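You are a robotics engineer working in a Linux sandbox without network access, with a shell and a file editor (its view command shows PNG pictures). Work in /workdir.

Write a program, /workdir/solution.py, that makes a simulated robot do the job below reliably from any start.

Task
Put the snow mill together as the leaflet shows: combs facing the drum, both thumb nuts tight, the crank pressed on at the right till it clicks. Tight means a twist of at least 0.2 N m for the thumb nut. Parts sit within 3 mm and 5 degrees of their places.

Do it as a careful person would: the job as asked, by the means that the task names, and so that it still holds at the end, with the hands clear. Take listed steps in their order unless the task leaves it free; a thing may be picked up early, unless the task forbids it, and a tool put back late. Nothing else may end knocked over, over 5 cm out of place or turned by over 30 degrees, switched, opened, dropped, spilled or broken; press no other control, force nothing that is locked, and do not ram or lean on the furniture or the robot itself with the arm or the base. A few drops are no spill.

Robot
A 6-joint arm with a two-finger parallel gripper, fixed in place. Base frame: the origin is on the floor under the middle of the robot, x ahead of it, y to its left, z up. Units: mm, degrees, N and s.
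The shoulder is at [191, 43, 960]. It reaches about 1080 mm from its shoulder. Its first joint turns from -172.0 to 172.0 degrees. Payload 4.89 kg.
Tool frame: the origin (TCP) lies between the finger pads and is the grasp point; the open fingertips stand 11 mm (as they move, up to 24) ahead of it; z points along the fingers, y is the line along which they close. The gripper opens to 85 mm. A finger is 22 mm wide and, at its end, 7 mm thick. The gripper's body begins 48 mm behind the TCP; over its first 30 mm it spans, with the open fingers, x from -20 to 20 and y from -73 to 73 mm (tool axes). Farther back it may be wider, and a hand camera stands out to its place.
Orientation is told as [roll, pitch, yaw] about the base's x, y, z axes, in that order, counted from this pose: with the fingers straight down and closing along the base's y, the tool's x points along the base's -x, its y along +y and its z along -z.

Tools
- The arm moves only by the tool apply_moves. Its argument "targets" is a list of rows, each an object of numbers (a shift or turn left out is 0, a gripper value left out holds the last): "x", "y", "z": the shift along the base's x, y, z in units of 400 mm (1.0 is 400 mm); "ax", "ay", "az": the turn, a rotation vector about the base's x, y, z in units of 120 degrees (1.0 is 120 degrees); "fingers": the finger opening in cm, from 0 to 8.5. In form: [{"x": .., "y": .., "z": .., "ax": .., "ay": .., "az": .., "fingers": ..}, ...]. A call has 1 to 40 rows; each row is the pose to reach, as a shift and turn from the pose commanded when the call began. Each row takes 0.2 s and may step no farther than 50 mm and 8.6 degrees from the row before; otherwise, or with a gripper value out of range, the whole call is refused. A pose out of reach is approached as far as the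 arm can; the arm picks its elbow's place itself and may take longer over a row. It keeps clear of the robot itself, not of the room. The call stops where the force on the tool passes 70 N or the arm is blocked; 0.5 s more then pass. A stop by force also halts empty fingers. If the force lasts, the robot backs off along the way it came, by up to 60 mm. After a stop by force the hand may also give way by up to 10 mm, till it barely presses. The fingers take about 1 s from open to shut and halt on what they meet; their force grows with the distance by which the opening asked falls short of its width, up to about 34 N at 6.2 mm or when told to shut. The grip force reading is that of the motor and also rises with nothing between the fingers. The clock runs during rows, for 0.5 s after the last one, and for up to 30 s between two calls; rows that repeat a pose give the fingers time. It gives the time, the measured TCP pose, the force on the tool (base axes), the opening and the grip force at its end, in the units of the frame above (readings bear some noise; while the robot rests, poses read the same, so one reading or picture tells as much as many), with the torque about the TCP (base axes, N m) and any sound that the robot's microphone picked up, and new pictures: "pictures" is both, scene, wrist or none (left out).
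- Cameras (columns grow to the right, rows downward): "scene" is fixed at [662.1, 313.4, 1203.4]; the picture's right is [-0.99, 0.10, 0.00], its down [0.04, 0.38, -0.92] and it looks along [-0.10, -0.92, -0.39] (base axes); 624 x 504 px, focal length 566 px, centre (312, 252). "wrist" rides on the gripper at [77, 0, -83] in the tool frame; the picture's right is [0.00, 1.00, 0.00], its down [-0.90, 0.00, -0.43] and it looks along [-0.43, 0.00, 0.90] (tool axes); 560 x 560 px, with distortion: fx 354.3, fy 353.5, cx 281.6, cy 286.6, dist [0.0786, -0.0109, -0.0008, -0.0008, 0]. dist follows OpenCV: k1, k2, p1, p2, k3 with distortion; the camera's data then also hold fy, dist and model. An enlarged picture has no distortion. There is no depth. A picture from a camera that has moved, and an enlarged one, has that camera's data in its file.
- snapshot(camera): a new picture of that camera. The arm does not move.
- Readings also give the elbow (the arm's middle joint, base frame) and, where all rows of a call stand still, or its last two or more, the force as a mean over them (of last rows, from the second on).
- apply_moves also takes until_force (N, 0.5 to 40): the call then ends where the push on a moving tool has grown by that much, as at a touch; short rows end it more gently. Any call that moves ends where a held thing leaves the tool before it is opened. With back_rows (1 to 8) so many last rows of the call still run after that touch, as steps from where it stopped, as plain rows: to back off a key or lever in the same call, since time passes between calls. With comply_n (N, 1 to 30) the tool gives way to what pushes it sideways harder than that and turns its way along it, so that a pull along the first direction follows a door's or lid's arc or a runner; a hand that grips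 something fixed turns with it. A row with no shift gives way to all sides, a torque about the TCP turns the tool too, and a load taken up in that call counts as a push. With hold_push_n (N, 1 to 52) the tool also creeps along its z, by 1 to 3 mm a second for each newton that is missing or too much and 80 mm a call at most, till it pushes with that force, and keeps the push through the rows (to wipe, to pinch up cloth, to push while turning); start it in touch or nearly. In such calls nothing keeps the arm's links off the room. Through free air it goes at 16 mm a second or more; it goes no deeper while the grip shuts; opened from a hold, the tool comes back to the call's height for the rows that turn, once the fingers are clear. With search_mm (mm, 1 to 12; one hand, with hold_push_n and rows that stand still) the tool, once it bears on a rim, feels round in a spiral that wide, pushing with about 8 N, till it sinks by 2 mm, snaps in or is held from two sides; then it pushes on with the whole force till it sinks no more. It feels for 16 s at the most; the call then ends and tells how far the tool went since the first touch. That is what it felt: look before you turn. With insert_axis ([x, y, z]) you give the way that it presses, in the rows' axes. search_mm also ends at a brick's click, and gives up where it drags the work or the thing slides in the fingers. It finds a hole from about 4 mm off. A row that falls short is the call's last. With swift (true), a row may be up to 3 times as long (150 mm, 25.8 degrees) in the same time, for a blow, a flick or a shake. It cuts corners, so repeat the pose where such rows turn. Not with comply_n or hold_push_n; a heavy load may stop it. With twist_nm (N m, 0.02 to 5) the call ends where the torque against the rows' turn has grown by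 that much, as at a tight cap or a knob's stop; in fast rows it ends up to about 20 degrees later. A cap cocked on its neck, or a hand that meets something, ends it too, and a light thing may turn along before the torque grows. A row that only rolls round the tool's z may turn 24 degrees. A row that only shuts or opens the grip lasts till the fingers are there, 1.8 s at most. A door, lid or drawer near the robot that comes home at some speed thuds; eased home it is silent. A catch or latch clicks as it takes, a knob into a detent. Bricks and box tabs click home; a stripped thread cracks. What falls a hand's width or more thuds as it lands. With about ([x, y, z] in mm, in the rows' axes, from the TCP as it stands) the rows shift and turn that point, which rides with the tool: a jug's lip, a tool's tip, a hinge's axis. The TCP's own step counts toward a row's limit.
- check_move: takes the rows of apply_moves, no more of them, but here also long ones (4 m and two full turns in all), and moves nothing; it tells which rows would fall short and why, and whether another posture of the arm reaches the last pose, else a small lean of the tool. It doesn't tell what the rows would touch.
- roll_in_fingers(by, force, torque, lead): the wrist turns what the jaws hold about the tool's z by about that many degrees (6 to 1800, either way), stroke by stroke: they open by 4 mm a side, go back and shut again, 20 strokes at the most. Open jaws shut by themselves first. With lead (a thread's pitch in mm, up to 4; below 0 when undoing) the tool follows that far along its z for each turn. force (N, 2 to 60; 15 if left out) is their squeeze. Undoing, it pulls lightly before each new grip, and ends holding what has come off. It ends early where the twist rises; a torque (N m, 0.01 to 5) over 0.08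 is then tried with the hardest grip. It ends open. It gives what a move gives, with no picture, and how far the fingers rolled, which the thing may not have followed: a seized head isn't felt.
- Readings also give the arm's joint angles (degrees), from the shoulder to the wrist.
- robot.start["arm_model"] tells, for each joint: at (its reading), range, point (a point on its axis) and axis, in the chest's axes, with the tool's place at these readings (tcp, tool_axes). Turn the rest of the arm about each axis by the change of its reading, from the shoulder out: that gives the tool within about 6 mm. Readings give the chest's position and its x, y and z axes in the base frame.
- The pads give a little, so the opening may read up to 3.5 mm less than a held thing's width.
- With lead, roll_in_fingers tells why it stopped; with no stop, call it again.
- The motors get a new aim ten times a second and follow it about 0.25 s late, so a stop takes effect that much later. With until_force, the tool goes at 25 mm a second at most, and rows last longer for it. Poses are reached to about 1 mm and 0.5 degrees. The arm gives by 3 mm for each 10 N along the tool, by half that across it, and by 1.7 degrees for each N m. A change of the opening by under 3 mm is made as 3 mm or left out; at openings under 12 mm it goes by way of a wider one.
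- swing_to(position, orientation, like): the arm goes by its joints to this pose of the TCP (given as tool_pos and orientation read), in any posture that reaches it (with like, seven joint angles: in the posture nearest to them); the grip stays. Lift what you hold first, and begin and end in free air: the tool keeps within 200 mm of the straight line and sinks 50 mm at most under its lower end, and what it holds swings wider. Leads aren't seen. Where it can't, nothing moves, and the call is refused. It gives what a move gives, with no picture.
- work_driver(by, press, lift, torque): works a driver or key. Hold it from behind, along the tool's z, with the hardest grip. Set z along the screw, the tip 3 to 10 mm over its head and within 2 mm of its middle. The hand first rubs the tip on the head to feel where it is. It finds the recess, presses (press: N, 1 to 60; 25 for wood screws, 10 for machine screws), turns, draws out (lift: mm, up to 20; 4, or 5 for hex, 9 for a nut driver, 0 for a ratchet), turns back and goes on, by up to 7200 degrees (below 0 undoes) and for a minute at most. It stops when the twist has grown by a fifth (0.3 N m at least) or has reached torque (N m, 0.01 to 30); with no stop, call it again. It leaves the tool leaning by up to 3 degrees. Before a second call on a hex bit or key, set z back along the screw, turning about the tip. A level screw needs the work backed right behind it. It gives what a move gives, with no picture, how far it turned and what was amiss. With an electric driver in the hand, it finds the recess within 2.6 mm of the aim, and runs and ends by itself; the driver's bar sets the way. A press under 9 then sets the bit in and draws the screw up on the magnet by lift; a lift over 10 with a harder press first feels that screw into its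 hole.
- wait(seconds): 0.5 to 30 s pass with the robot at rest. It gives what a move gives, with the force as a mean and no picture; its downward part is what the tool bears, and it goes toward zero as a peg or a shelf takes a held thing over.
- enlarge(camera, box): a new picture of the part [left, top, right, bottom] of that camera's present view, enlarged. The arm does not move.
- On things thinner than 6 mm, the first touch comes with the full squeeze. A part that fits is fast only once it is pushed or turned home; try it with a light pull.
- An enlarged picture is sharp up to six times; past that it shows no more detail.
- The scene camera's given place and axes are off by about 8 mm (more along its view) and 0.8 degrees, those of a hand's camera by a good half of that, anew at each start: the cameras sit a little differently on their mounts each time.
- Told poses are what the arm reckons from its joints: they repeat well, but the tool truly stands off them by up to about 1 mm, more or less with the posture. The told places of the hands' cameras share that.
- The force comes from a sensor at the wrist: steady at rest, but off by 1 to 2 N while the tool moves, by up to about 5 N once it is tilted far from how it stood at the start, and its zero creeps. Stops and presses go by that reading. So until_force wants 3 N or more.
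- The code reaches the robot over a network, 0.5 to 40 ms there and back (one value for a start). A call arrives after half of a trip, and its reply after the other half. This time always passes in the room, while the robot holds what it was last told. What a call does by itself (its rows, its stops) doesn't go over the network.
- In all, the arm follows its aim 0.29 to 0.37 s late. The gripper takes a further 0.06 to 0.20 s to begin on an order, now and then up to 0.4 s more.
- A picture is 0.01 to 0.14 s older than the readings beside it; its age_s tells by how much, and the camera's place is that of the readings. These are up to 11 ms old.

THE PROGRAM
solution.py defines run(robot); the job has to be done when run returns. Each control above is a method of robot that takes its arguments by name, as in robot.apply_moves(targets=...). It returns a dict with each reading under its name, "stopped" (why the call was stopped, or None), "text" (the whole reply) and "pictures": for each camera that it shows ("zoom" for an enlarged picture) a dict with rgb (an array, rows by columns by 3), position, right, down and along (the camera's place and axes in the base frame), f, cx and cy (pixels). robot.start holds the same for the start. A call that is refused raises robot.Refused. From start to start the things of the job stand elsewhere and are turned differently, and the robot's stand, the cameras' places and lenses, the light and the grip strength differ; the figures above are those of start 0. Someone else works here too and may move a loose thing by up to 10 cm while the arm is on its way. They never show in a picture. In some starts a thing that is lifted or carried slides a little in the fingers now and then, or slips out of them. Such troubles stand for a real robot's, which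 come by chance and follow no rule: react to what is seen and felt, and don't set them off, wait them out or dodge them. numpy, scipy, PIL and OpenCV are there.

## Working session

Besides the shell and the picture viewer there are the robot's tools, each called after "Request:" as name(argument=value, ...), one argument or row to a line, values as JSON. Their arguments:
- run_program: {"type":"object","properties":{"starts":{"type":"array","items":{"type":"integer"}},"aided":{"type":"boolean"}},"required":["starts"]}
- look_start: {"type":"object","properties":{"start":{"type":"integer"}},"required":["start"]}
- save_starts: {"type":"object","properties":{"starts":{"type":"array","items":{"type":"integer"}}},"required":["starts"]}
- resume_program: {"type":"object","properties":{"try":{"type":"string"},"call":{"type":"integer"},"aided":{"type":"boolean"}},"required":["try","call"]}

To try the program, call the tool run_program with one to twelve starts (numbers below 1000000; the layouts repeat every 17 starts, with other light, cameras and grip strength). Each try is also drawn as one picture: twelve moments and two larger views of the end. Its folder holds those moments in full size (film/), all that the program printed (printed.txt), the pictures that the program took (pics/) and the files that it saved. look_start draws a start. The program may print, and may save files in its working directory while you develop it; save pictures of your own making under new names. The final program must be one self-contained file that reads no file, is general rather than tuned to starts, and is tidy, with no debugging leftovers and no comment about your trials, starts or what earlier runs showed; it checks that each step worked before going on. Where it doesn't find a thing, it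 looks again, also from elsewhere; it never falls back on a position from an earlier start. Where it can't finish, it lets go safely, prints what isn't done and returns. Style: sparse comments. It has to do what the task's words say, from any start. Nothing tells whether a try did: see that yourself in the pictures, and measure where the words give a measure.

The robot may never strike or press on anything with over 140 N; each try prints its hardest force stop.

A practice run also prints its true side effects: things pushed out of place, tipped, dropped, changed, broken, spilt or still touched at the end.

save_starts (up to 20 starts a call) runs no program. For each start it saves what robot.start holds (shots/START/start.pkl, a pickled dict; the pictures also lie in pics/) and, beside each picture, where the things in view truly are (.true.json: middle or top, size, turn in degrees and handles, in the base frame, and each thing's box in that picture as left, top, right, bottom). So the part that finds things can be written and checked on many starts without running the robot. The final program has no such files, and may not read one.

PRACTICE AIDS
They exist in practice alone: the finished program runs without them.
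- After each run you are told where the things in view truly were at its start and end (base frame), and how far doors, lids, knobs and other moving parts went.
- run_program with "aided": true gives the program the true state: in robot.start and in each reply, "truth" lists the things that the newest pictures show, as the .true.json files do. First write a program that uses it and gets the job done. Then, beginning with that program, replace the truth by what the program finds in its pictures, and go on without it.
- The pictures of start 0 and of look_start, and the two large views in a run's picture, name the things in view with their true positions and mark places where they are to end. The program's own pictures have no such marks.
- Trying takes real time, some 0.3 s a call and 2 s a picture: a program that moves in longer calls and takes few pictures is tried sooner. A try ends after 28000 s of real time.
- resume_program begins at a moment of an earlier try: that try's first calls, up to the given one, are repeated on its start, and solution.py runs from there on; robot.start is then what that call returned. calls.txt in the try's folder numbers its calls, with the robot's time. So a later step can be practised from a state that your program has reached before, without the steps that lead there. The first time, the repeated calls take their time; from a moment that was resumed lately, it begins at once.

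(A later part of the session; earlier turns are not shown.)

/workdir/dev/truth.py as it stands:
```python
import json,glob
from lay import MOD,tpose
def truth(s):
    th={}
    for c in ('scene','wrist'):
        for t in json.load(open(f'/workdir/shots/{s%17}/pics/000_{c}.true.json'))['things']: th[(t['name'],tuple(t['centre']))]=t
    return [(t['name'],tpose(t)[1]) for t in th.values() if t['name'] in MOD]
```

```bash
cd /workdir && cat src/f_hands.py
```

```text
# ---------------------------------------------------------------- picking and placing

LIFT = 72.0

Plan = collections.namedtuple("Plan", "cost part grasp pick opening hold way")


class Handler(Bench):
    """Picks parts up and sets them down. A way is a list of part poses in the mill's frame."""

    def __init__(self, robot):
        super().__init__(robot)
        self.ground, self.reserved = None, []
        self.way_out, self.last_seen, self.gripped = [], None, 0.0

    def rising(self, tool):
        return [tool] + [self.kin.nearest(raised(tool, rise)) for rise in (8, 18, 30, 45, LIFT)]

    def loose(self):
        return [p for p in self.parts if not p.seated and p.kind is not RESTS]

    def taking(self, part, grasp, things):
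        """The easiest tool pose for this grasp, as (cost, pose, opening), or None."""
        tools = [part.pose @ twin @ inv(grasp.hold) for twin in part.kind.twins]
        for tool in sorted((tool for tool in tools if tilt(tool) < 52), key=self.kin.effort):
            if not all(self.kin.reaches(raised(tool, rise)) for rise in (0, 18)) or self.height(tool, grasp.width) < 1.5:
                continue
            for cost, extra in ((0, 16), (2, 8)):
                opening = min(OPEN, grasp.width + extra)
                if all(self.room(T, opening, things, limit=4) > 3 - cost / 2
                       and clearance(gripper(opening), T, part.kind.model, part.pose, 2) > 0.7 for T in self.rising(tool)):
                    return self.kin.effort(tool) + cost, tool, opening
        return None

    def sweep(self, way, hold):
        tools = [self.mill @ T @ inv(hold) for T in way]
        return tools[:1] + self.kin.path(tools, 12)

    def passes(self, part, hold, width, way, without=(), margin=0.5):
        """Whether the hand can bring a part along its way and let go of it there."""
        tools = self.sweep(way, hold)
        if not all(self.kin.reaches(T) and self.height(T, width) > margin for T in tools):
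            return False
        things = self.things([part, *without])
        loose = [(p.kind.model, p.pose) for p in self.loose() if p is not part and p not in without]
        return (all(self.room(T, width + 5, things, limit=1) > margin for T in self.rising(tools[-1]))
                and all(self.room(T, width, things, limit=1) > margin for T in tools[::-1])
                and all(self.room(T, width, loose, [(part.kind.model, hold)], 6) > 5 for T in tools))

    def plan(self, parts, ways, without=(), steep=52):
        """The cheapest plan to bring one of these parts along one of the ways, the first preferred, or None."""
        options, takes, best = [], {}, None
        for part in parts:
            for grasp in part.kind.grasps:
                least = min(tilt(part.pose @ twin @ inv(grasp.hold)) for twin in part.kind.twins)
                for (rank, way), twin in itertools.product(enumerate(ways), part.kind.twins if least < 52 else ()):
                    end = self.mill @ way[-1] @ inv(grasp.hold @ twin)
                    if tilt(end) < steep and self.kin.reaches(end):
                        cost = grasp.cost + least / 6 + self.kin.effort(end) + rank / 12
                        options.append((cost, least, part, grasp, grasp.hold @ twin, way))
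        for cost, least, part, grasp, hold, way in sorted(options, key=lambda o: o[0]):
            if best and cost >= best.cost:
                break
            key = id(part), id(grasp)
            if key not in takes:
                takes[key] = self.taking(part, grasp, self.things([part, *without]))
            if takes[key]:
                effort, pick, opening = takes[key]
                cost += effort - least / 6
                if (not best or cost < best.cost - 0.3) and self.passes(part, hold, grasp.width, way, without):
                    best = Plan(cost, part, grasp, pick, opening, hold, way)
        return best

    def lose(self, part, why):
        self.parts.remove(part)
        self.held, self.last_seen = None, part.pose[:3, 3]
        raise Failed(f"the {part.kind.name} {why}")

    def check_grip(self):
        if self.held and self.arm.width < self.gripped - min(3.5, self.gripped / 2):
            self.held.pose = self.arm.tool @ self.hold
            self.lose(self.held, "slipped out of the fingers")

    def locate(self, part):
        """Corrects a lying part's pose by a close picture."""
        view = self.close_up(part.kind.model, part.pose)
        T, score = self.weigh(part.kind, part.pose, [view], self.things([part]), 4)
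        print("  locate", part.kind.name, round(score, 2), untwist(inv(part.pose) @ T))
        if score < 0.9 * part.kind.sure:
            self.lose(part, "is no longer there")
        part.pose = T

    def pick(self, plan):
        """Looks once more, grips the part and lifts it."""
        arm, part = self.arm, plan.part
        grasp = inv(part.pose) @ plan.pick
        self.travel(self.rising(plan.pick)[-1])
        arm.grip(OPEN if self.room(arm.tool, OPEN, self.things(), limit=6) > 5 else plan.opening)
        self.locate(part)
        tool = part.pose @ grasp
        if gap(tool, plan.pick)[0] > 4:
            raise Failed(f"the {part.kind.name} lies otherwise than thought")
        arm.grip(plan.opening)
        self.way_out = self.rising(tool)[2:]
        if not (arm.follow(self.way_out[-2::-1], 5, until_force=5) and self.straddle(tool)):
            self.lose(part, "is not where the fingers went for it")
        arm.grip(0)
        print("  grip", part.kind.name, arm.width, plan.grasp.width, arm.force)
        if not -min(4, plan.grasp.width / 2) < arm.width - plan.grasp.width < 2:
            arm.grip(plan.opening)
            self.lose(part, "was missed by the fingers")
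        self.held, self.gripped = part, arm.width
        self.hold = centred(inv(arm.tool) @ tool @ plan.hold, plan.hold)
        self.leave()
        self.check_grip()

    def straddle(self, tool):
        """Lowers the open fingers over the last stretch, edging sideways if one of them lands on the part."""
        for side in (0, 0.8, -0.8):
            T = tool @ pose(y=side)
            self.arm.settle(raised(T, 18))
            if self.arm.feel(T, 5, 1.5):
                self.arm.settle(T)
                return True
        return False

    def leave(self):
        """Takes the hand back out of a tight place."""
        way, self.way_out = self.way_out, []
        if way:
            self.arm.go(way[0], step=6)
            self.arm.go(*way[1:] or way, step=20)

    def regard(self):
        """Finds how the part sits in the fingers."""
        arm, model = self.arm, self.held.kind.model
        view, T = self.close_up(model, arm.tool @ self.hold), arm.tool @ self.hold
        self.check_grip()
        pads, found = arm.tool @ pose(z=fingertip(arm.width) - 5), []
        search = pads @ grid((0, 8, 1), (2, 8, 1), (4, 14, 2)) @ inv(pads) @ T
        for guess, bonus in ((T, 1.12), (best_match([view], model, T, search, blur=0.7)[0], 1)):
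            U = refine([view], model, guess, [1, 0.4, 0.7, 0.6, 2, 0.6], axes=pads)[0]
            found.append((bonus * best_match([view], model, U, U[None], blur=0.4)[1], U))
        score, U = max(found, key=lambda f: f[0])
        print("  regard", np.array([f[0] for f in found]), untwist(inv(pads) @ U @ inv(T) @ pads), arm.force)
        self.hold = inv(arm.tool) @ U

    def mill_here(self):
        """The mill's pose as the camera sees it from where the hand stands."""
        view = self.picture(carry(self.mill, list(itertools.product((-55, 55), (-65, 65), (60, 125)))))
        others = self.things()[1:] + [(model, self.arm.tool @ hold) for model, hold in self.load()]
        T, support = refine([view], MILL, self.mill, [0.6, 0.6, 0.3, 0.05, 0.05, 0.15], others, (1.2, 0.7, 0.4, 0.2))
        print("  mill", untwist(inv(self.mill) @ T), round(support, 2))
        return T if support > 0.4 else self.mill

    def let_go(self, extra=6.0):
        self.check_grip()
        self.held.pose, self.held = self.arm.tool @ self.hold, None
        self.arm.grip(self.arm.width + extra)
        self.way_out = self.rising(self.arm.tool)[2:]
        self.leave()

    def spots(self, part, lying, keep_off=()):
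        """Free places on the table for a part in this attitude, the roomy and the near ones first."""
        model, things = part.kind.model, self.things([part]) + self.reserved + list(keep_off)
        now = carry(inv(self.mill), part.pose[:3, 3])[:2]
        places = [p for p in itertools.product(range(-400, 400, 20), range(-280, 200, 20))
                  if cv2.pointPolygonTest(self.ground, p, True) > min(model.radius - 25, 25)
                  and self.kin.solve(shifted(DOWN, carry(self.mill, [*p, 0]))).spare.min() > 50]
        centre, taken = carry(lying, model.middle) * [1, 1, 0], []
        for margin, (x, y) in itertools.product((45, 25, 12), sorted(places, key=lambda p: np.linalg.norm(p - now))):
            post = carry(self.mill, [[x, y, 5]])
            if (any(np.hypot(x - a, y - b) < 45 for a, b in taken)
                    or any(other.nearness(carry(inv(O), post), margin) < margin for other, O in things)):
                continue
            for yaw in range(0, 360, 30):
                T = pose(x, y, 0, yaw) @ pose(*-centre) @ lying
                if all(clearance(model, self.mill @ T, *thing, margin) >= margin for thing in things):
                    taken.append((x, y))
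                    yield T

    def set_down(self, spot):
        """Lowers the held part till the table bears it."""
        arm, part = self.arm, self.held
        self.travel(self.kin.nearest(self.mill @ raised(spot, LIFT) @ inv(self.hold)))
        self.regard()
        tool, self.way_out = self.mill @ spot @ inv(self.hold), [arm.tool]
        if not arm.feel(raised(tool, 5), 5, 4):
            self.reserved.append((part.kind.model, self.mill @ spot))
            raise Failed(f"something lies where the {part.kind.name} was to be put down")
        arm.feel(raised(tool, -1.5), 3, 0.7)
        self.let_go()
        part.pose = self.mill @ spot

    def put_back(self):
        """Sets the held part down anywhere."""
        part = self.held
        part.pose = self.arm.tool @ self.hold
        for spot in itertools.islice(self.spots(part, part.kind.lying), 100):
            if self.passes(part, self.hold, self.arm.width, [raised(spot, 20), spot]):
                return self.set_down(spot)
        raise Failed(f"no place to put the {part.kind.name} down")

    def prepare(self, parts, ways, steep=52, patience=2):
        """A plan, after moving aside the loose parts that stand in its way, or None."""
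        for _ in range(6):
            plan = self.plan(parts, ways, steep=steep)
            if plan or not patience:
                return plan
            plan = self.plan(parts, ways, self.loose(), steep)
            if not plan:
                return None
            shapes = [(gripper(plan.opening), T) for T in self.rising(plan.pick)]
            for T in self.sweep(plan.way, plan.hold):
                shapes += [(gripper(plan.grasp.width + 5), T), (plan.part.kind.model, T @ plan.hold)]
            blocker = min((p for p in self.loose() if p is not plan.part),
                          key=lambda p: min(clearance(p.kind.model, p.pose, *shape, 60) for shape in shapes))
            if not self.park(blocker, self.spots(blocker, blocker.kind.lying, shapes), patience - 1):
                return None
        return None

    def park(self, part, spots, patience=1):
        """Moves a part to one of these places. Tells whether it could."""
        plan = self.prepare([part], [[raised(T, 20), T] for T in itertools.islice(spots, 36)], patience=patience)
        if plan:
            print("park", part.kind.name, untwist(plan.way[-1]).round(), round(plan.cost, 1))
            self.pick(plan)
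            self.set_down(plan.way[-1])
        return bool(plan)

    def regrasp(self, part, ways, steep):
        """Lays a part so that it can be taken as its ways need. Tells whether it could."""
        spots = (T for T in itertools.islice(self.spots(part, part.kind.lying), 36)
                 if self.plan([Part(part.kind, self.mill @ T)], ways, [part], steep))
        return self.park(part, spots)

    def fetch(self, kind, ways, steep=52):
        """Brings a part of this kind to the start of one of the ways, and tells which."""
        if self.held and self.held.kind is not kind:
            self.put_back()
        if not self.held:
            for _ in range(3):
                parts = [p for p in self.loose() if p.kind is kind]
                plan = self.prepare(parts, ways, steep)
                if plan or not any(self.regrasp(part, ways, steep) for part in parts):
                    break
            if not plan:
                raise Failed(f"no way to bring the {kind.name} to the mill")
            print("fetch", kind.name, round(plan.cost, 1), round(tilt(plan.pick)), plan.opening)
            self.pick(plan)
            ways = [plan.way]
        for way in ways:
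            if self.passes(self.held, self.hold, self.arm.width, way, margin=-1.5):
                self.travel(self.mill @ way[0] @ inv(self.hold))
                self.regard()
                if self.passes(self.held, self.hold, self.arm.width, way, margin=-1.5):
                    return way
        self.put_back()
        raise Failed(f"the {kind.name} has slid in the fingers")

    def recover(self, keep_hold):
        """Gets the hand clear and every part accounted for."""
        self.leave()
        self.check_grip()
        if self.held and not keep_hold:
            self.put_back()
        if self.missing():
            self.arm.grip(OPEN)
            self.find_again(self.last_seen)
        if self.missing():
            raise Failed("not found: " + ", ".join(kind.name for kind in self.missing()))


def centred(hold, planned):
    """A hold after the pads have squared the part up: only what lies in their plane is left of its offset."""
    return twist(untwist(hold @ inv(planned)) * [1, 0, 1, 0, 1, 0]) @ planned
```

```bash
cd /workdir && cat src/g_job.py dev/hooks.py dev/resume.py dev/fake.py
```

```text
# ---------------------------------------------------------------- the job

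RUNWAY = Model([box(-60, 75, -200, -60, 0, 60)])
CRANK_ROOM = Model([box(60, 140, -75, 75, 0, 60)])
TIPS = np.array([(x, y, fingertip(0) - z) for x, z in ((-11, 2.7), (-8.5, 0), (8.5, 0), (11, 2.7)) for y in (-6.6, 6.6)])
PITCH = 1.0
TIGHT = 0.3


def feel_round(depth_at, enough, tries=14):
    """Tries small sideways offsets, near the best so far, till one lets the part in. Gives it, or None."""
    untried = [np.array(cell) * 0.55 for cell in itertools.product(range(-4, 5), repeat=2)]
    best, least = np.zeros(2), np.inf
    for _ in range(tries):
        untried.sort(key=lambda c: np.linalg.norm(c - best) + 0.3 * np.linalg.norm(c))
        offset = untried.pop(0)
        left = depth_at(offset)
        if left < enough:
            return offset
        if left < least - 1.2:
            best, least = offset, left
    return None


class Job(Handler):
    def __init__(self, robot):
        super().__init__(robot)
        self.started = None

    def aim(self, mill, T):
        return mill @ T @ inv(self.hold)

    def pusher(self, part, home, point, direction, run_up):
        """The tool poses at the start and the end of a push that ends on this point of the mill's frame."""
        options, others = [], self.things([part])
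        for side, lean, yaw in itertools.product(range(0, 360, 45), (0, 15, 25, 35, 45), range(0, 360, 90)):
            turned = pose(yaw=side) @ pose(pitch=lean) @ pose(yaw=yaw - side) @ DOWN
            tips = carry(turned, TIPS)
            lead = tips[tips @ direction > (tips @ direction).max() - 0.5].mean(0)
            start, near, end = (self.mill @ shifted(turned, point - back * direction - lead) for back in (run_up, 3, 0))
            if self.kin.reaches(start) and self.kin.reaches(end):
                options.append((self.kin.effort(end), start, near, end))
        for _, start, near, end in sorted(options, key=lambda o: o[0]):
            if (self.room(end, 0, others, limit=3) > 2 and self.height(end, 0) > 5
                    and self.room(near, 0, [(part.kind.model, self.mill @ home)], limit=3) > 1.5
                    and all(self.room(T, 0, self.things(), limit=3) > 2 for T in self.rising(start))):
                return start, end
        raise Failed(f"no room to push the {part.kind.name}")

    def push(self, part, home, point, direction, run_up, force):
        """Pushes a part home with the shut fingertips. Tells how far short they stopped."""
        arm, direction = self.arm, np.array(direction, float)
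        start, end = self.pusher(part, home, carry(home, point), direction, run_up)
        along = self.mill[:3, :3] @ direction
        arm.grip(0)
        self.travel(start)
        self.way_out = [start] + self.rising(start)[3:]
        if arm.feel(shifted(end, -7 * along), force, 3):
            arm.feel(shifted(end, 3 * along), force, 0.7)
        short = (end - arm.tool)[:3, 3] @ along
        print("  push", round(tilt(end)), short, arm.force)
        part.pose = shifted(self.mill @ home, -max(0.0, short - 2) * along)
        self.leave()
        return short

    def offset(self, part, seat, axis=2, move=False):
        """How far a picture shows the part from its seat, looking mainly along one axis; None if it is not there."""
        model, T, others = part.kind.model, self.mill @ seat, self.things([part])
        view = self.inspect(model, T, others, move)
        U = best_match([view], model, T, T @ grid((axis, 14, 1)), others, 0.7)[0]
        sigma = np.r_[0.5 + 1.5 * np.eye(3)[axis], 1, 1, 1]
        U, support = refine([view], model, U, sigma, others, axes=shifted(self.mill, carry(U, model.middle) - self.mill[:3, 3]))
        print("  confirm", part.kind.name, untwist(inv(T) @ U), round(support, 2),
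              round(best_match([view], model, U, U[None], others)[1], 2))
        return inv(T) @ U if support > 0.55 else None

    def confirm(self, part, seat, axis=2):
        """Looks, twice if need be, whether the part sits in its place."""
        for move in (False, True):
            off = self.offset(part, seat, axis, move)
            if off is not None and gap(off, np.eye(4))[0] < 2.2 and gap(off, np.eye(4))[1] < 3.5:
                part.pose, part.seated = self.mill @ seat, True
                return
        if off is None:
            self.lose(part, "is not in its place")
        part.pose = self.mill @ seat @ off
        raise Failed(f"the {part.kind.name} does not sit right")

    def slide_in(self, kind, way, home, handle):
        """Starts the drawer or the screen into the bay by its handle, and pushes it home."""
        arm = self.arm
        if not self.started:
            self.fetch(kind, [way])
            self.way_out = [arm.tool]
            if not arm.follow([self.aim(self.mill, T) for T in way[1:-1]], 4, until_force=5):
                raise Failed(f"the {kind.name} met something on its way")
            self.regard()
            mill = self.mill_here()
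            self.way_out = [self.aim(mill, T) for T in way[-2::-1]]

            def left(offset):
                start, end = (self.aim(mill, shifted(T, [offset[0], 0, offset[1]])) for T in way[-2:])
                arm.settle(start)
                arm.feel(end, 5, 1.5)
                self.check_grip()
                print("  slid", offset, gap(arm.tool, end))
                return gap(arm.tool, end)[0]

            if feel_round(left, 3, 6) is None:
                raise Failed(f"the {kind.name} does not slide in")
            self.started = self.held
            self.let_go()
        part = self.started
        run_up = np.linalg.norm((self.mill @ home - part.pose)[:3, 3]) + 9
        if self.push(part, home, handle, (0, 1, 0), run_up, 7) > 4:
            raise Failed(f"the {kind.name} does not go home")
        self.confirm(part, home, 1)

    def lower(self, mill, seat, entry, end):
        """Lowers the held part to a height over its seat; on the rim, it feels round for the opening."""
        arm, self.way_out = self.arm, [self.arm.tool]

        def left(offset):
            above, inside, near, last = (self.aim(mill, shifted(seat, (*offset, rise)))
                                         for rise in (entry + 2.5, max(entry - 6, end + 3), end + 3, end))
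            arm.settle(above)
            if arm.feel(inside, 4, 0.7) and arm.feel(near, 6, 2):
                arm.feel(last, 4, 0.6)
            self.check_grip()
            print("  lower", offset, untwist(inv(seat) @ inv(mill) @ arm.tool @ self.hold))
            return (arm.tool - last)[2, 3]

        if feel_round(left, 3) is None:
            raise Failed(f"the {self.held.kind.name} does not go in")

    def drop_in(self, kind, seat, entry, end=-1.0, top=0.0):
        self.fetch(kind, [[raised(seat, max(entry, top) + 8), raised(seat, max(end, 0.5))]])
        part = self.held
        self.lower(self.mill_here(), seat, entry, end)
        self.let_go(5)
        self.confirm(part, seat)

    def screw_on(self, seat):
        """Sets a nut on its stud and turns it down, stroke by stroke, till it is tight."""
        arm = self.arm
        self.fetch(NUTS, [[raised(seat, 20), raised(seat, 0.5)]], steep=9)
        part, mill, width = self.held, self.mill_here(), self.gripped
        self.lower(mill, seat, 11.2, 5.5)
        stud = shifted(mill, (arm.tool @ self.hold - mill)[:3, 3])
        grasp, things = inv(stud) @ arm.tool, self.things()
        travel = (stud - mill @ seat)[2, 3]

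        def tool(angle, turned):
            return stud @ pose(z=-min(travel, PITCH * turned / 360), yaw=angle) @ grasp

        def free(angle):
            return (abs(self.kin.solve(arm.tool).roll - angle) < 160
                    and all(self.kin.reaches(T) and self.room(T, width + 8, things, limit=1) > 0.5
                            for T in (tool(angle, 0), tool(angle, 1e4))))

        first, last = (max([0, *itertools.takewhile(free, range(s * 10, s * 200, s * 10))], key=abs) for s in SIDES)
        print("  span", first, last, travel)
        angle, turned, snug = 0.0, 0.0, False
        self.held = None
        while turned < 4500:
            stops = np.linspace(angle, last, 2 + int(angle - last) // 20)[1:]
            done = not arm.follow([tool(a, turned + angle - a) for a in stops], turn=1.5 if snug else 7,
                                  twist_nm=TIGHT if snug else 0.08)
            now = angle + wrap(heading(inv(stud) @ arm.tool @ inv(grasp)) - (angle + last) / 2) - (angle - last) / 2
            turned += angle - now
            print("  stroke", round(now), round(turned), arm.force, arm.reply["moment"], arm.width)
            if done and snug:
                break
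            snug = snug or done
            arm.grip(width + 8)
            arm.go(*(tool(a, turned) for a in np.linspace(now, first, 2 + int(first - now) // 20)[1:]))
            arm.settle(tool(first, turned))
            arm.grip(0)
            angle = first
        arm.grip(width + 8)
        self.way_out = self.rising(arm.tool)[2:]
        self.leave()
        self.confirm(part, seat)

    def press_on(self):
        """Slides the crank onto the shaft and presses till it clicks."""
        arm = self.arm
        way = self.fetch(CRANKS, [[pose(86, 0, 100, roll=roll), pose(58.5, 0, 100, roll=roll)] for roll in (12, 20, 28)])
        part, mill = self.held, self.mill_here()
        self.way_out, inward = [arm.tool], -mill[:3, 0]

        def at(x, offset):
            return self.aim(mill, shifted(way[0], [x - way[0][0, 3], *offset]))

        def left(offset):
            arm.settle(at(80, offset))
            arm.feel(at(66, offset), 5, 0.7)
            self.check_grip()
            print("  crank", offset, untwist(inv(mill) @ arm.tool @ self.hold))
            return (at(66, offset) - arm.tool)[:3, 3] @ inward

        offset = feel_round(left, 4)
        if offset is None:
            raise Failed("the crank does not go onto the shaft")
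        T0 = arm.tool
        for k in range(1, 22):
            arm.follow([shifted(T0, 0.8 * k * inward)], 1.0)
            print("  crank", k, untwist(inv(mill) @ arm.tool @ self.hold), mill[:3, :3].T @ arm.force, arm.reply["moment"])
            if abs(arm.force @ inward) > 35:
                break
        arm.go(shifted(arm.tool, -0.5 * inward))
        self.let_go()
        self.close_up(CRANK, part.pose)
        arm.rest(5)
        self.close_up(CRANK, self.mill @ pose(58, 0, 100, roll=-90))

    def look_round(self):
        self.find_mill()
        self.calibrate()
        self.survey()
        if self.missing():
            raise Failed("not found: " + ", ".join(kind.name for kind in self.missing()))
        self.ground = cv2.convexHull(np.float32([carry(inv(self.mill), p.pose[:3, 3])[:2] for p in self.parts]))
        self.reserved = [(RUNWAY, self.mill), (CRANK_ROOM, self.mill)]

    def steps(self):
        """The leaflet's steps: a name, a method and its arguments."""
        yield "drawer", self.slide_in, DRAWERS, [
            pose(24, -112, 90), pose(24, -112, 45), pose(0, -112, 30), pose(0, -112, 7.5), pose(0, -58, 7.5)
        ], pose(0, 0.5, 5.8), (0, -63.6, 30)
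        yield "screen", self.slide_in, SCREENS, [
            pose(26, -100, 90), pose(26, -100, 78), pose(0, -100, 74), pose(0, -97, 66.9), pose(0, -54, 66.9)
        ], pose(0, 0.2, 66.4), (0, -68.5, 9)
        for s, side in zip(SIDES, ("right", "left")):
            yield f"{side} bearing", self.drop_in, BEARINGS, pose(s * 46.2, 0, 84.7), 36
        for yaw, side in ((180, "back"), (0, "front")):
            yield f"{side} comb", self.drop_in, COMBS, pose(yaw=yaw) @ pose(0, -31.3, 78.4), 42
        yield "drum", self.drop_in, DRUMS, pose(0, 0, 100), 25, -1.0, 45
        for s, side in zip(SIDES, ("right", "left")):
            yield f"{side} keeper", self.drop_in, KEEPERS, pose(s * 46.2, 0, 100.7), 20, 4.3
        yield "hopper", self.drop_in, HOPPERS, pose(0, 0, 120.2), 14.4
        for s, side in zip(SIDES, ("back", "front")):
            yield f"{side} thumb nut", self.screw_on, pose(*s * STUD, 123.5)
        yield "crank", self.press_on
        yield "lid", self.drop_in, LIDS, pose(0, 0, 162.2), 7.6

    def attempt(self, step, *arguments):
        """Does a step, trying again after each mishap."""
        self.started = None
        for count in range(8):
            try:
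                self.recover(keep_hold=count % 2 == 1)
                return step(*arguments)
            except Failed as failure:
                reason = failure
        raise reason


def run(robot):
    job = Job(robot)
    job.look_round()
    for name, step, *arguments in job.steps():
        job.attempt(step, *arguments)


# ---- dev hooks
import sys as _sys, pickle as _pickle, time as _time, traceback as _tb, builtins as _b
np.set_printoptions(suppress=True, linewidth=200, precision=2)
_LOG = {"views": [], "fits": [], "states": [], "calls": 0}
def print(*a, **k):
    if a and str(a[0]) == "  search": _LOG["quiet"] = True
    if not _LOG.get("quiet"):
        _b.print(*a, **k, file=open("log.txt", "a"))
        if a and (not str(a[0]).startswith(("  ", "fetch", "park", "CAL")) or str(a[0]).startswith("   !")): _b.print(*a, **k)
    else:
        _b.print(*a, **k, file=open("search.txt", "a"))
        if not a: _LOG["quiet"] = False
_View = View.__init__
def _init(self, picture, camera, tool=None, width=None):
    _View(self, picture, camera, tool, width)
    self.id = len(_LOG["views"])
    _LOG["views"].append(dict(jpg=cv2.imencode(".png", self.rgb)[1], f=picture["f"], cx=picture["cx"], cy=picture["cy"], camera=camera, tool=tool, width=width))
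View.__init__ = _init
_refine = refine
def refine(views, model, T, *a, **k):
    out = _refine(views, model, T, *a, **k)
    name = next((n for n, v in globals().items() if v is model), None)
    _LOG["fits"].append(([(v.id, v.camera) for v in views], name, T, out[0], out[1]))
    return out
class _Count:
    def __init__(self, robot): self._r = robot
    def __getattr__(self, n):
        v = getattr(self._r, n)
        if n in ("start", "Refused"): return v
        def f(*a, **k):
            _LOG["calls"] += 1
            return v(*a, **k)
        return f
_run = run
def run(robot):
    t = _time.process_time()
    try:
        _run(_Count(robot))
    except Exception:
        e = _sys.exc_info(); print("FAILED", repr(e[1]), [(f.name, f.lineno) for f in _tb.extract_tb(e[2])][1:])
    finally:
        print("cpu", round(_time.process_time() - t))
        _pickle.dump(_LOG, open("log.pkl", "wb"))
def _finit(self, *a):
    Exception.__init__(self, *a); print("   !", *a, f"(call {_LOG['calls']}, view {len(_LOG['views'])})")
Failed.__init__ = _finit
_note = Arm.note
def _nnote(self, reply):
    skip = ("text", "time_s", "tool_pos", "orientation", "force", "moment", "width", "grip_force", "joint angles", "elbow", "pictures", "mean force", "chest position", "chest axes", "arm_model", "truth", "joints allow a turn about the tool's z of")
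    extra = {k: v for k, v in reply.items() if k not in skip and v and not k.startswith("stopped in") and "changed by as much as was asked" not in str(v)}
    if extra: print("   ~", reply["time_s"], _LOG["calls"], str(extra)[:300])
    return _note(self, reply)
Arm.note = _nnote
_cp = Arm.can_pass
def _ncp(self, poses):
    ok = _cp(self, poses)
    if not ok: print("   cannot pass", _LOG["calls"])
    return ok
Arm.can_pass = _ncp
_attempt = Job.attempt
def _nattempt(self, step, *a):
    if self.mill is not None and self.parts:
        _LOG["states"].append(dict(call=_LOG["calls"], mill=self.mill, leaflet=self.leaflet, mount=self.arm.mount, ground=self.ground,
                                   parts=[(p.kind.name, p.pose, p.seated) for p in self.parts]))
        print("  == step", len(_LOG["states"]) - 1, "call", _LOG["calls"], "view", len(_LOG["views"]))
    return _attempt(self, step, *a)
Job.attempt = _nattempt
# resume.py RUN FIRST [LAST]: builds a solution.py that goes on from the start of step FIRST of that run
from common import *
import subprocess
L=pickle.load(open(rundir(sys.argv[1])+'/log.pkl','rb')); k=int(sys.argv[2]); last=int(sys.argv[3]) if len(sys.argv)>3 else 99
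st=L['states'][k]; s=int(sys.argv[1].split('start')[1]); w=pickle.load(open(f'/workdir/shots/{s%17}/start.pkl','rb'))['pictures']['wrist']
r=lambda a:'np.array(%s)'%np.asarray(a).tolist()
open('/tmp/res.py','w').write(f'''
def _run(robot):
    robot.start.setdefault("pictures", {{}})["wrist"] = dict(rgb=np.zeros((560, 560, 3)), f={w['f']}, cx={w['cx']}, cy={w['cy']})
    job = Job(robot)
    job.mill, job.leaflet, job.arm.mount, job.ground = {r(st['mill'])}, {r(st['leaflet'])}, {r(st['mount'])}, np.float32({r(st['ground'])})
    job.reserved = [(RUNWAY, job.mill), (CRANK_ROOM, job.mill)]
    for name, T, seated in [{', '.join('(%r, %s, %r)'%(n,r(T),z) for n,T,z in st['parts'])}]:
        job.parts.append(Part(next(k for k in KINDS if k.name == name), T)); job.parts[-1].seated = seated
    for name, step, *arguments in list(job.steps())[{k}:{last+1}]:
        job.attempt(step, *arguments)
''')
subprocess.run(['/workdir/build.sh','/tmp/res.py']); print('resume at call',st['call'])
# geometry-only stand-in for the robot
from common import *
g=load('a-z'); globals().update(g)
from truth import truth
import os
mills=pickle.load(open('/workdir/dev/mills.pkl','rb'))
NAMES={'snow screen':SCREENS,'snow drawer':DRAWERS,'brass bearing':BEARINGS,'bearing keeper':KEEPERS,'steel comb':COMBS,'toothed drum':DRUMS,'mill hopper':HOPPERS,'hopper lid':LIDS,'thumb nut':NUTS,'mill crank':CRANKS,'drum rest':RESTS}
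LEAF={4:(-42,167,2.3),1:(0,209,0),0:(-7,201,-1),2:(-100,137,-8),3:(-58,198,-1),6:(0,209,0),7:(-68,209,0),12:(14,194,-1.5),13:(-101,147,3),15:(72,164,3.7)}
STATES=pickle.load(open('/workdir/dev/states.pkl','rb')) if os.path.exists('/workdir/dev/states.pkl') else {}
def make(s,st=None):
    class R: start=pickle.load(open(f'/workdir/shots/{s%17}/start.pkl','rb'))
    j=Job(R); st=st or STATES.get(s)
    if st:
        j.mill,j.leaflet=st['mill'],st['leaflet']
        for n,T,z in st['parts']: j.parts.append(Part(next(k for k in KINDS if k.name==n),T)); j.parts[-1].seated=z
    else:
        j.mill=mills[s].copy(); j.mill[2,3]=740
        j.mill=pose(*j.mill[:3,3],heading(j.mill))
        x,y,a=LEAF.get(s,(0,209,0)); j.leaflet=j.mill@pose(x,y,0,a)
        for n,T in truth(s):
            k=NAMES[n]
            if k is CRANKS: T=shifted(T,[0,0,-10.6])@k.lying
            if not any(p.kind is k and gap(p.pose,T)[0]<5 for p in j.parts): j.parts.append(Part(k,T))
        if not any(p.kind is RESTS for p in j.parts):
            for p in list(j.parts):
                if p.kind is DRUMS: j.parts.append(Part(RESTS,raised(p.pose,-33)))
    j.ground=st['ground'] if st else cv2.convexHull(np.float32([carry(inv(j.mill),p.pose[:3,3])[:2] for p in j.parts]))
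    j.reserved=[(RUNWAY,j.mill),(CRANK_ROOM,j.mill)]
    return j
def stub(j):
    a=j.arm; n=[0]
    def follow(poses,step=40,turn=7,**k):
        for T in poses: assert j.kin.reaches(T,0),('unreachable',j.kin.solve(T).spare,j.kin.solve(T).roll)
        a.tool=poses[-1]
        if 'twist_nm' in k: n[0]+=1; return n[0]%4<2
        return True
    def grip(w):
        a.width=min(w,85)
        if w==0 and getattr(j,'want',None): a.width=j.want; j.want=None
    a.follow=follow; a.grip=grip; a.can_pass=lambda p:True; a.rest=lambda *x:None
    j.close_up=lambda *x:None; j.locate=lambda *x:True; j.regard=lambda:None; j.mill_here=lambda:j.mill; j.scene=lambda:None
    pick=j.pick
    def p2(plan): j.want=plan.grasp.width; pick(plan)
    j.pick=p2
    def offset(part,seat,axis=2,move=False): j.inspect(part.kind.model,j.mill@seat,j.things([part]),move); return np.eye(4)
    j.offset=offset
    a.tool=shifted(DOWN,carry(j.mill,[0,-100,300])); a.width=85
    return j
def trial(j,label,first=0):
    import io,contextlib,traceback
    t=time.time(); out=io.StringIO(); ok=True
    with contextlib.redirect_stdout(out):
        try:
            for name,step,*args in list(j.steps())[first:]: j.started=None; step(*args)
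        except Exception as e: ok=False; print('FAIL',name,repr(e),[f.name for f in traceback.extract_tb(e.__traceback__)][1:])
    ls=[l for l in out.getvalue().splitlines() if l[0]!=' ' or 'span' in l]
    print(label,round(time.time()-t),'s;','; '.join(l[:200] if 'FAIL' in l else l.split('[')[0].replace('fetch ','')[:22] for l in ls if not(l.startswith('fetch') and float(l.split()[-3])<4)),flush=True)
    return ok
if __name__=='__main__':
    for s in map(int,sys.argv[1:]): trial(stub(make(s)),s)
```

```bash
cd /workdir && cat src/c_vision.py dev/common.py dev/truth.py dev/fits.py; ls runs; ls start0 start0/pics
```

```text
# ---------------------------------------------------------------- vision

class View:
    """An undistorted picture, with the camera's pose and, for the hand camera, the tool's."""

    def __init__(self, picture, camera, tool=None, width=None):
        self.rgb = np.ascontiguousarray(picture["rgb"])
        self.f, self.centre = picture["f"], np.array([picture["cx"], picture["cy"]]) - 0.5
        self.camera, self.tool, self.width = camera, tool, width
        self.size = np.array(self.rgb.shape[1::-1])
        self.image = cv2.GaussianBlur(self.rgb.astype(np.float32), (0, 0), 0.8)
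        steps = np.linalg.norm(np.diff(self.image, axis=1), axis=2)
        self.grain = max(0.6, float(np.median(steps[steps > 0.05])))

    def project(self, local):
        return local[..., :2] / np.maximum(local[..., 2:], 1.0) * self.f + self.centre

    def pixel(self, points):
        return self.project(carry(inv(self.camera), points))

    def inside(self, pixels, border=4):
        return np.all((pixels >= border) & (pixels < self.size - border - 1), axis=-1)

    def shows(self, model, T):
        return self.inside(self.pixel(carry(T, model.frame[::16]))).any()

    def hand(self):
        return [] if self.tool is None else [(gripper(self.width), self.tool)]

    def mask(self, things):
        """The pixels that these (model, pose) pairs cover."""
        mask = np.zeros(self.rgb.shape[:2], np.uint8)
        for model, T in things:
            for solid in model.solids:
                local = carry(inv(self.camera) @ T, solid.corners)
                if local[:, 2].min() > 8:
                    cv2.fillConvexPoly(mask, cv2.convexHull(np.int32(self.project(local).round())), 1)
        return mask

    @functools.lru_cache(maxsize=6)
    def field(self, shrink, blur):
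        small = cv2.resize(self.image, None, fx=1 / shrink, fy=1 / shrink, interpolation=cv2.INTER_AREA)
        if shrink > 1:
            small = cv2.GaussianBlur(small, (0, 0), 0.7)
        return cv2.resize(direction_field(small, 2.5 * self.grain, blur), tuple(self.size))

    def nearest_edges(self, pixels, normals, radius):
        """For each pixel, the offset along its normal to the likeliest edge, and that edge's weight."""
        stride = 0.5 if radius < 8 else 1.0
        offsets = np.arange(-radius - 2, radius + 2.01, stride)
        along = normals[:, ::-1] * [-1, 1]
        at = (pixels[:, None, None] + offsets[:, None, None] * normals[:, None, None]
              + np.arange(-2, 3)[:, None] * along[:, None, None]).reshape(len(pixels), -1, 2)
        strip = cv2.remap(self.image, at.astype(np.float32), None, cv2.INTER_LINEAR, borderMode=cv2.BORDER_REPLICATE)
        strip = strip.reshape(len(pixels), len(offsets), 5, 3).mean(2)
        slope = np.linalg.norm(strip[:, 2:] - strip[:, :-2], axis=2) / (2 * stride)
        left, mid, right, offsets = slope[:, :-2], slope[:, 1:-1], slope[:, 2:], offsets[2:-2]
        strength = mid / (mid + 5 * self.grain) * ((mid > left) & (mid >= right) & (mid > 1.6 * self.grain))
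        best = np.arange(len(pixels)), np.argmax(strength * np.exp(-1.4 * (offsets / radius) ** 2), axis=1)
        bend = np.minimum(left[best] - 2 * mid[best] + right[best], -1e-6)
        return offsets[best[1]] + np.clip(0.5 * (left - right)[best] / bend, -1, 1) * stride, strength[best]


def direction_field(image, floor, blur):
    """Edge directions as doubled-angle vectors, near 1 long on any clear edge."""
    gx, gy = (cv2.Sobel(image, cv2.CV_32F, k, 1 - k, scale=0.125) for k in (1, 0))
    xx, yy, xy = (cv2.transform(a * b, np.ones((1, 3))) for a, b in ((gx, gx), (gy, gy), (gx, gy)))
    return cv2.GaussianBlur(np.dstack([xx - yy, 2 * xy]) / (xx + yy + floor ** 2)[..., None], (0, 0), blur)


class Outline:
    """The edges of a model that a view should show, given the things that may hide them."""

    def __init__(self, view, model, T, others=(), hand=True, border=4):
        eye = view.camera[:3, 3]
        index = model.showing(carry(inv(T), eye))
        world = carry(T, model.points[index])
        keep = view.inside(view.pixel(world), border)
        keep &= np.abs(np.sum(unit(eye - world) * (model.tangents[index] @ T[:3, :3].T), 1)) < 0.97
        sight = unit(carry(T, model.middle) - eye)
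        for other, O in list(others) + (view.hand() if hand else []):
            if np.linalg.norm(cross(carry(O, other.middle) - eye, sight)) < other.radius + model.radius:
                keep[keep] = ~other.hides(carry(inv(O), world[keep]), carry(inv(O), eye), slack=0.2)
        index = index[keep]
        self.view, self.points = view, model.points[index]
        self.tangents, self.weights = model.tangents[index], model.weights[index]
        self.scale = view.f / np.linalg.norm(carry(T, model.middle) - eye)

    def project(self, local, pick=slice(None)):
        """Pixels and edge normals for one model-to-camera transform, or for a stack of them."""
        turn, shift = np.swapaxes(local[..., :3, :3], -1, -2), local[..., None, :3, 3]
        pixels = self.view.project(self.points[pick] @ turn + shift)
        ahead = self.view.project((self.points[pick] + 0.1 * self.tangents[pick]) @ turn + shift)
        return pixels, unit(ahead - pixels)[..., ::-1] * [-1, 1]

    def match(self, poses, blur):
        """Weighted sum of the edge evidence for each of a stack of poses."""
        pick = slice(None, None, 1 + len(self.points) // 160)
        pixels, n = self.project(inv(self.view.camera) @ poses, pick)
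        col, row = np.moveaxis(np.clip(pixels.round().astype(int), 0, self.view.size - 1), -1, 0)
        shrink = max(1, round(self.scale / 2.2))
        field = self.view.field(shrink, max(0.7, round(blur * self.scale / shrink * 2) / 2))[row, col]
        evidence = field[..., 0] * (n[..., 0] ** 2 - n[..., 1] ** 2) + field[..., 1] * 2 * n[..., 0] * n[..., 1]
        return evidence * self.view.inside(pixels) @ self.weights[pick] * pick.step


def grid(*axes):
    """Twists on a grid; each axis is (index, reach, step)."""
    twists = np.zeros((1, 6))
    for index, reach, step in axes:
        values = np.arange(-round(reach / step), round(reach / step) + 1) * step
        twists = (twists[:, None] + values[:, None] * np.eye(6)[index]).reshape(-1, 6)
    stack = np.tile(np.eye(4), (len(twists), 1, 1))
    stack[:, :3, :3] = Rotation.from_rotvec(twists[:, 3:], degrees=True).as_matrix()
    stack[:, :3, 3] = twists[:, :3]
    return stack


def best_match(views, model, T, poses, others=(), blur=0.5):
    """The pose near T that the pictures bear out best, and its score."""
    outlines = [o for o in (Outline(v, model, T, others) for v in views if v.shows(model, T)) if len(o.points)]
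    if not outlines:
        return T, 0.0
    seen = max(sum(o.weights.sum() for o in outlines), 0.12 * model.weights.sum())
    scores = sum(o.match(poses, blur) for o in outlines) / seen
    return poses[np.argmax(scores)], float(scores.max())


def adjust(outlines, place, sigma, reaches):
    """Robust least squares on edge distances. place(x) gives each outline's model-to-camera transform."""
    sigma = np.maximum(np.array(sigma, float), 1e-4)
    x, support = np.zeros(len(sigma)), 0.0
    live = [k for k, o in enumerate(outlines) if len(o.points)]
    for reach in reaches if live else ():
        now, nudged = place(x), [place(x + 0.01 * e) for e in np.eye(len(x))]
        rows = []
        for k in live:
            o = outlines[k]
            pixels, normals = o.project(now[k])
            radius = int(reach * o.scale + 2)
            miss, strength = o.view.nearest_edges(pixels, normals, radius)
            moved = o.project(np.array([n[k] for n in nudged]))[0]
            slopes = np.sum((moved - pixels) * normals, 2).T / 0.01
            noise = np.full(len(miss), 0.5 + 0.08 * o.scale)
            rows.append(np.c_[miss, strength, o.weights, noise, np.full(len(miss), radius), slopes])
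        rows = np.vstack(rows)
        (miss, strength, length, noise, radius), J = rows[:, :5].T, rows[:, 5:]
        step = np.zeros(len(x))
        for k in range(7):
            error = miss - J @ step
            w = strength * length / 6 / noise ** 2 / (1 + (error / np.maximum(noise, radius / (1.5 + k))) ** 2) ** 2
            step = np.linalg.solve(J.T @ (J * w[:, None]) + np.diag(sigma ** -2), J.T @ (w * miss) - x / sigma ** 2)
        x = x + step
        support = np.sum(length * ((np.abs(miss - J @ step) < 1.5 * noise) & (strength > 0))) / length.sum()
    return x, float(support)


def refine(views, model, T, sigma, others=(), reaches=(1.5, 0.8, 0.4, 0.2), axes=None):
    """Fits a model's pose. sigma gives its freedom along and about the axes (default: level, at its middle)."""
    if axes is None:
        axes = pose(*carry(T, model.middle))
    rest, views = inv(axes) @ T, [v for v in views if v.shows(model, T)]
    outlines = [Outline(v, model, T, others) for v in views]
    eyes = [inv(v.camera) @ axes for v in views]
    x, support = adjust(outlines, lambda x: [e @ twist(x) @ rest for e in eyes], sigma, reaches)
    return axes @ twist(x) @ rest, support


class TableMap:
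    """Pictures laid onto level planes over a patch of the table, for finding shapes at any place and turn."""

    STEP, BINS, MARGIN = 2.0, 12, 60

    def __init__(self, views, origin, xs, ys, others=()):
        self.views, self.origin, self.corner = views, origin, np.array([xs[0], ys[0]])
        self.fine = np.stack(np.meshgrid(np.arange(*xs, self.STEP / 2), np.arange(*ys, self.STEP / 2)), -1)
        self.clear = [1 - cv2.dilate(v.mask(list(others) + v.hand()), np.ones((7, 7))) for v in views]
        self.levels = {}

    def laid(self, height):
        """Each picture on the plane at this height, with a mask of where it shows that plane."""
        for view, clear in zip(self.views, self.clear):
            A = inv(view.camera) @ self.origin @ pose(*self.corner, height)
            K = np.array([[view.f, 0, view.centre[0]], [0, view.f, view.centre[1]], [0, 0, 1]])
            H = K @ np.c_[A[:3, :2] * self.STEP / 2, A[:3, 3]]
            size, flags = self.fine.shape[1::-1], cv2.WARP_INVERSE_MAP | cv2.INTER_LINEAR
            seen = cv2.erode(cv2.warpPerspective(clear, H, size, flags=flags), np.ones((5, 5)))
            yield view, cv2.warpPerspective(view.image, H, size, flags=flags), seen.astype(np.float32)

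    def level(self, height):
        if height not in self.levels:
            total, count = 0.0, 0.35
            for view, image, seen in self.laid(height):
                total = total + direction_field(image, 3.5 * view.grain, 0.8)[::2, ::2] * seen[::2, ::2, None]
                count = count + seen[::2, ::2]
            field = np.pad(total / count[..., None], ((self.MARGIN,) * 2,) * 2 + ((0, 0),))
            angles = np.arange(self.BINS) * 2 * np.pi / self.BINS
            self.levels[height] = [np.int8(field @ np.float32([np.cos(a), np.sin(a)]) * 100) for a in angles]
        return self.levels[height]

    def find(self, model, lying, period, count):
        """The likeliest poses of a model that lies as given and looks the same after each period of turn."""
        index = model.showing(carry(inv(lying), [0.3, 0.2, 3000]))
        points, along = carry(lying, model.points[index]), model.tangents[index] @ lying[:3, :3].T
        share = np.cumsum(model.weights[index] * (np.hypot(*along[:, :2].T) > 0.6))
        pick = np.searchsorted(share, (np.arange(90) + 0.5) / 90 * share[-1])
        points, along = points[pick], along[pick]
        centre = carry(lying, model.middle) * [1, 1, 0]
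        planes = [self.level(int(round(z / 4)) * 4) for z in points[:, 2]]
        rows, cols = np.array(planes[0][0].shape) - 2 * self.MARGIN
        yaws = np.linspace(0, period, int(np.ceil(period / np.clip(170 / model.radius, 2.5, 8))), endpoint=False)
        peaks = []
        for sector in np.array_split(yaws, max(1, period // 90)):
            best, turn = np.full((rows, cols), -30000, np.int16), np.zeros((rows, cols), np.float32)
            for yaw in sector:
                cells = np.int32(np.round(carry(pose(yaw=yaw), points - centre)[:, :2] / self.STEP)) + self.MARGIN
                bins = np.round((np.degrees(np.arctan2(along[:, 1], along[:, 0])) + yaw + 90) / 180 * self.BINS)
                score = np.zeros((rows, cols), np.int16)
                for plane, (c, r), b in zip(planes, cells, np.int32(bins) % self.BINS):
                    score += plane[b][r:r + rows, c:c + cols]
                turn[score > best] = yaw
                best = np.maximum(best, score)
            r, c = np.nonzero((best == ndimage.maximum_filter(best, 7)) & (best > 700))
            peaks += zip(best[r, c], self.corner[0] + self.STEP * c, self.corner[1] + self.STEP * r, turn[r, c])
        return [self.origin @ pose(x, y, 0, yaw) @ pose(*-centre) @ lying
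                for _, x, y, yaw in sorted(peaks, reverse=True)[:count]]


def teal(rgb):
    hue, saturation, value = np.moveaxis(cv2.cvtColor(cv2.GaussianBlur(rgb, (0, 0), 1), cv2.COLOR_RGB2HSV), -1, 0)
    return (hue > 76) & (hue < 100) & (saturation > 75) & (value > 14)


def colours(views, model, T, others=()):
    """A placed model's pixels, and how bright each is beside what lies around the model."""
    pixels, shades = [np.zeros((0, 3))], [np.zeros(0)]
    for view in views:
        own, hidden = view.mask([(model, T)]), view.mask(view.hand())
        ring = cv2.dilate(own, np.ones((31, 31))) > (own | hidden)
        for other, O in others:
            if np.linalg.norm(carry(O, other.middle) - view.camera[:3, 3]) < np.linalg.norm((T - view.camera)[:3, 3]):
                hidden |= view.mask([(other, O)])
        if ring.any():
            pixels.append(view.image[own > hidden])
            shades.append(pixels[-1].sum(1) / (np.percentile(view.image[ring].sum(1), 70) + 1))
    return np.vstack(pixels), np.concatenate(shades)


def brassy(pixels, _):
    _, green, blue = pixels[pixels.min(1) < 235].T
    return np.sum((green - blue) / (green + blue + 20) > 0.19) / (len(green) + 1)


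def dark(pixels, shades):
    return np.sum(shades < 0.62) / (len(shades) + 1) - brassy(pixels, shades)


def around(model, T, poses):
    """T moved by each of these level motions about the model's middle."""
    middle = pose(*carry(T, model.middle))
    return middle @ poses @ inv(middle) @ T


def sighting(view, model, T):
    """Where a model stands by this one picture, however the camera may be off."""
    axes = shifted(view.camera, carry(T, model.middle) - view.camera[:3, 3])
    for search, blur in ((grid((0, 16, 2), (1, 16, 2), (2, 16, 4)), 1.5),
                         (grid((0, 2, 1), (1, 2, 1), (2, 4, 2), (5, 2, 1)), 0.6)):
        T = best_match([view], model, T, axes @ search @ inv(axes) @ T, blur=blur)[0]
    return refine([view], model, T, [2, 2, 3, 0.8, 0.8, 0.8], reaches=(2, 1.5, 1, 0.6, 0.3), axes=axes)


def calibration(views, pads, mill, mount):
    """The mill's pose and the hand camera's mount that suit pictures of the mill and of the finger pads."""
    def remount(mount):
        for view in views + pads:
            view.camera = view.tool @ mount

    def misfit(x):
        goal = carry(mill @ twist(x[6:]), marks)
        misses = [(carry(tool @ mount @ twist(x[:6]) @ T, marks) - goal) * support ** 2 for tool, T, support in seen]
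        return np.r_[np.ravel(misses), x / [4, 4, 4, 0.8, 0.8, 0.8, 8, 8, 10, 0.12, 0.12, 1.5]]

    def place(x):
        eye, moved = inv(mount @ twist(x[:6])), mill @ twist(x[6:12])
        return ([eye @ inv(view.tool) @ shifted(moved, play) for view, play in zip(views, x[13:].reshape(-1, 3))]
                + [eye @ np.diag([1, 1 + x[12] / 100, 1, 1])] * len(pads))

    def pad_outlines():
        return [Outline(view, gripper(view.width), view.tool, hand=False) for view in pads]

    marks = MILL.corners[::25]
    seen = [(view.tool, inv(view.camera) @ T, support) for view in views for T, support in [sighting(view, MILL, mill)]]
    x = optimize.least_squares(misfit, np.zeros(12), loss="soft_l1").x
    mount, mill = mount @ twist(x[:6]), mill @ twist(x[6:])
    remount(mount)
    # Turning about the vertical leaves the camera's height open: the pads settle it.
    lifts = grid((2, 16, 0.5))
    lift = lifts[np.argmax(sum(o.match(o.view.tool @ lifts, 0.4) for o in pad_outlines()))]
    mount, mill = inv(lift) @ mount, lift @ mill
    for reaches in ((1.5, 1, 0.7), (0.7, 0.4, 0.2)):
        remount(mount)
        sigma = [2, 2, 2, 0.5, 0.5, 0.5, 2, 2, 2, 0.1, 0.1, 0.5, 0.5] + [0.2] * 3 * len(views)
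        x, support = adjust([Outline(view, MILL, mill) for view in views] + pad_outlines(), place, sigma, reaches)
        mount, mill = mount @ twist(x[:6]), mill @ twist(x[6:12])
    return mill, mount, support
import sys,pickle,json,time,glob
def load(files='abc'):
    g={}
    exec(compile(''.join(open(f).read() for f in sorted(glob.glob('/workdir/src/[%s]_*.py'%files))),'sol','exec'),g); return g
import numpy as np, cv2
np.set_printoptions(suppress=True,linewidth=190,precision=2)
def rundir(k):
    return sorted(glob.glob(f'/workdir/runs/*{k}'))[-1]
def views(g,k):
    L=pickle.load(open(rundir(k)+'/log.pkl','rb'))
    class Lazy(dict):
        def __missing__(s,i):
            v=L['views'][i]; s[i]=g['View'](dict(rgb=cv2.imdecode(v['jpg'],1),f=v['f'],cx=v['cx'],cy=v['cy']),v['camera'],v['tool'],v['width']); s[i].id=i; return s[i]
    return Lazy(),L
def overlay(g,v,things,scale=1.0,gain=True,text=''):
    im=v.rgb.astype(np.float32)
    if gain: im=255*(im/max(60,np.percentile(im,99.5))).clip(0,1)**.75
    im=cv2.resize(np.uint8(im),None,fx=scale,fy=scale,interpolation=cv2.INTER_CUBIC if scale>1 else cv2.INTER_AREA)
    for k,(m,T,*c) in enumerate(things):
        o=g['Outline'](v,m,T,hand=m not in [x[0] for x in v.hand()])
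        if len(o.points):
            for p in (o.project(g['inv'](v.camera)@T)[0]+.5)*scale: im[int(p[1]),int(p[0])]=c[0] if c else (255,0,255)
    cv2.putText(im,text,(4,14),0,.45,(255,255,0)); return im
def sheet(ims,n,out='/workdir/v/t.png'):
    h=max(i.shape[0] for i in ims); w=max(i.shape[1] for i in ims); S=np.zeros((h*((len(ims)+n-1)//n),w*n,3),np.uint8)
    for k,i in enumerate(ims): S[k//n*h:k//n*h+i.shape[0],k%n*w:k%n*w+i.shape[1]]=i
    cv2.imwrite(out,S[...,::-1])
import json,glob
from lay import MOD,tpose
def truth(s):
    th={}
    for c in ('scene','wrist'):
        for t in json.load(open(f'/workdir/shots/{s%17}/pics/000_{c}.true.json'))['things']: th[(t['name'],tuple(t['centre']))]=t
    return [(t['name'],tpose(t)[1]) for t in th.values() if t['name'] in MOD]
# usage: fits.py run first last [cols] : overlays of logged views with the last fit(s) made on them
from common import *
g=load('abc'); globals().update(g)
V,L=views(g,sys.argv[1]); n=len(L['views'])
ids=[int(a)%n for a in sys.argv[2].split(',')] if ',' in sys.argv[2] else list(range(*[int(a)%n if int(a)<0 else int(a) for a in (sys.argv[2].split(':')+[n])[:2]]))
cols=int(sys.argv[3]) if len(sys.argv)>3 else 3; sc=float(sys.argv[4]) if len(sys.argv)>4 else .6
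ims=[]
for i in ids:
    fs=[f for f in L['fits'] if [k for k,_ in f[0]]==[i] and f[1]]
    best={}
    for f in fs:
        if f[1] not in best or f[4]>=best[f[1]][4]: best[f[1]]=f
    v=V[i]; ims.append(overlay(g,v,[(g[f[1]],f[3]) for f in best.values()] if len(sys.argv)<6 else [],sc*800/v.size[0],text=f'{i} '+' '.join(f'{f[1]} {f[4]:.2f}' for f in best.values())))
sheet(ims,cols); print(n)
002_start1
003_start15
004_start15
005_start15
006_start15
007_start15
008_start1
008_start4
009_start0
009_start12
009_start13
009_start15
009_start2
009_start3
009_start6
009_start7
009_start9
010_start9
011_start9
012_start4
013_start0
013_start1
013_start2
014_start0
014_start1
015_start0
015_start1
016_start0
016_start1
017_start0
017_start1
018_start1
019_start1
020_start1
start0:
pics

start0/pics:
000_scene.json
000_scene.png
000_wrist.json
000_wrist.png
```

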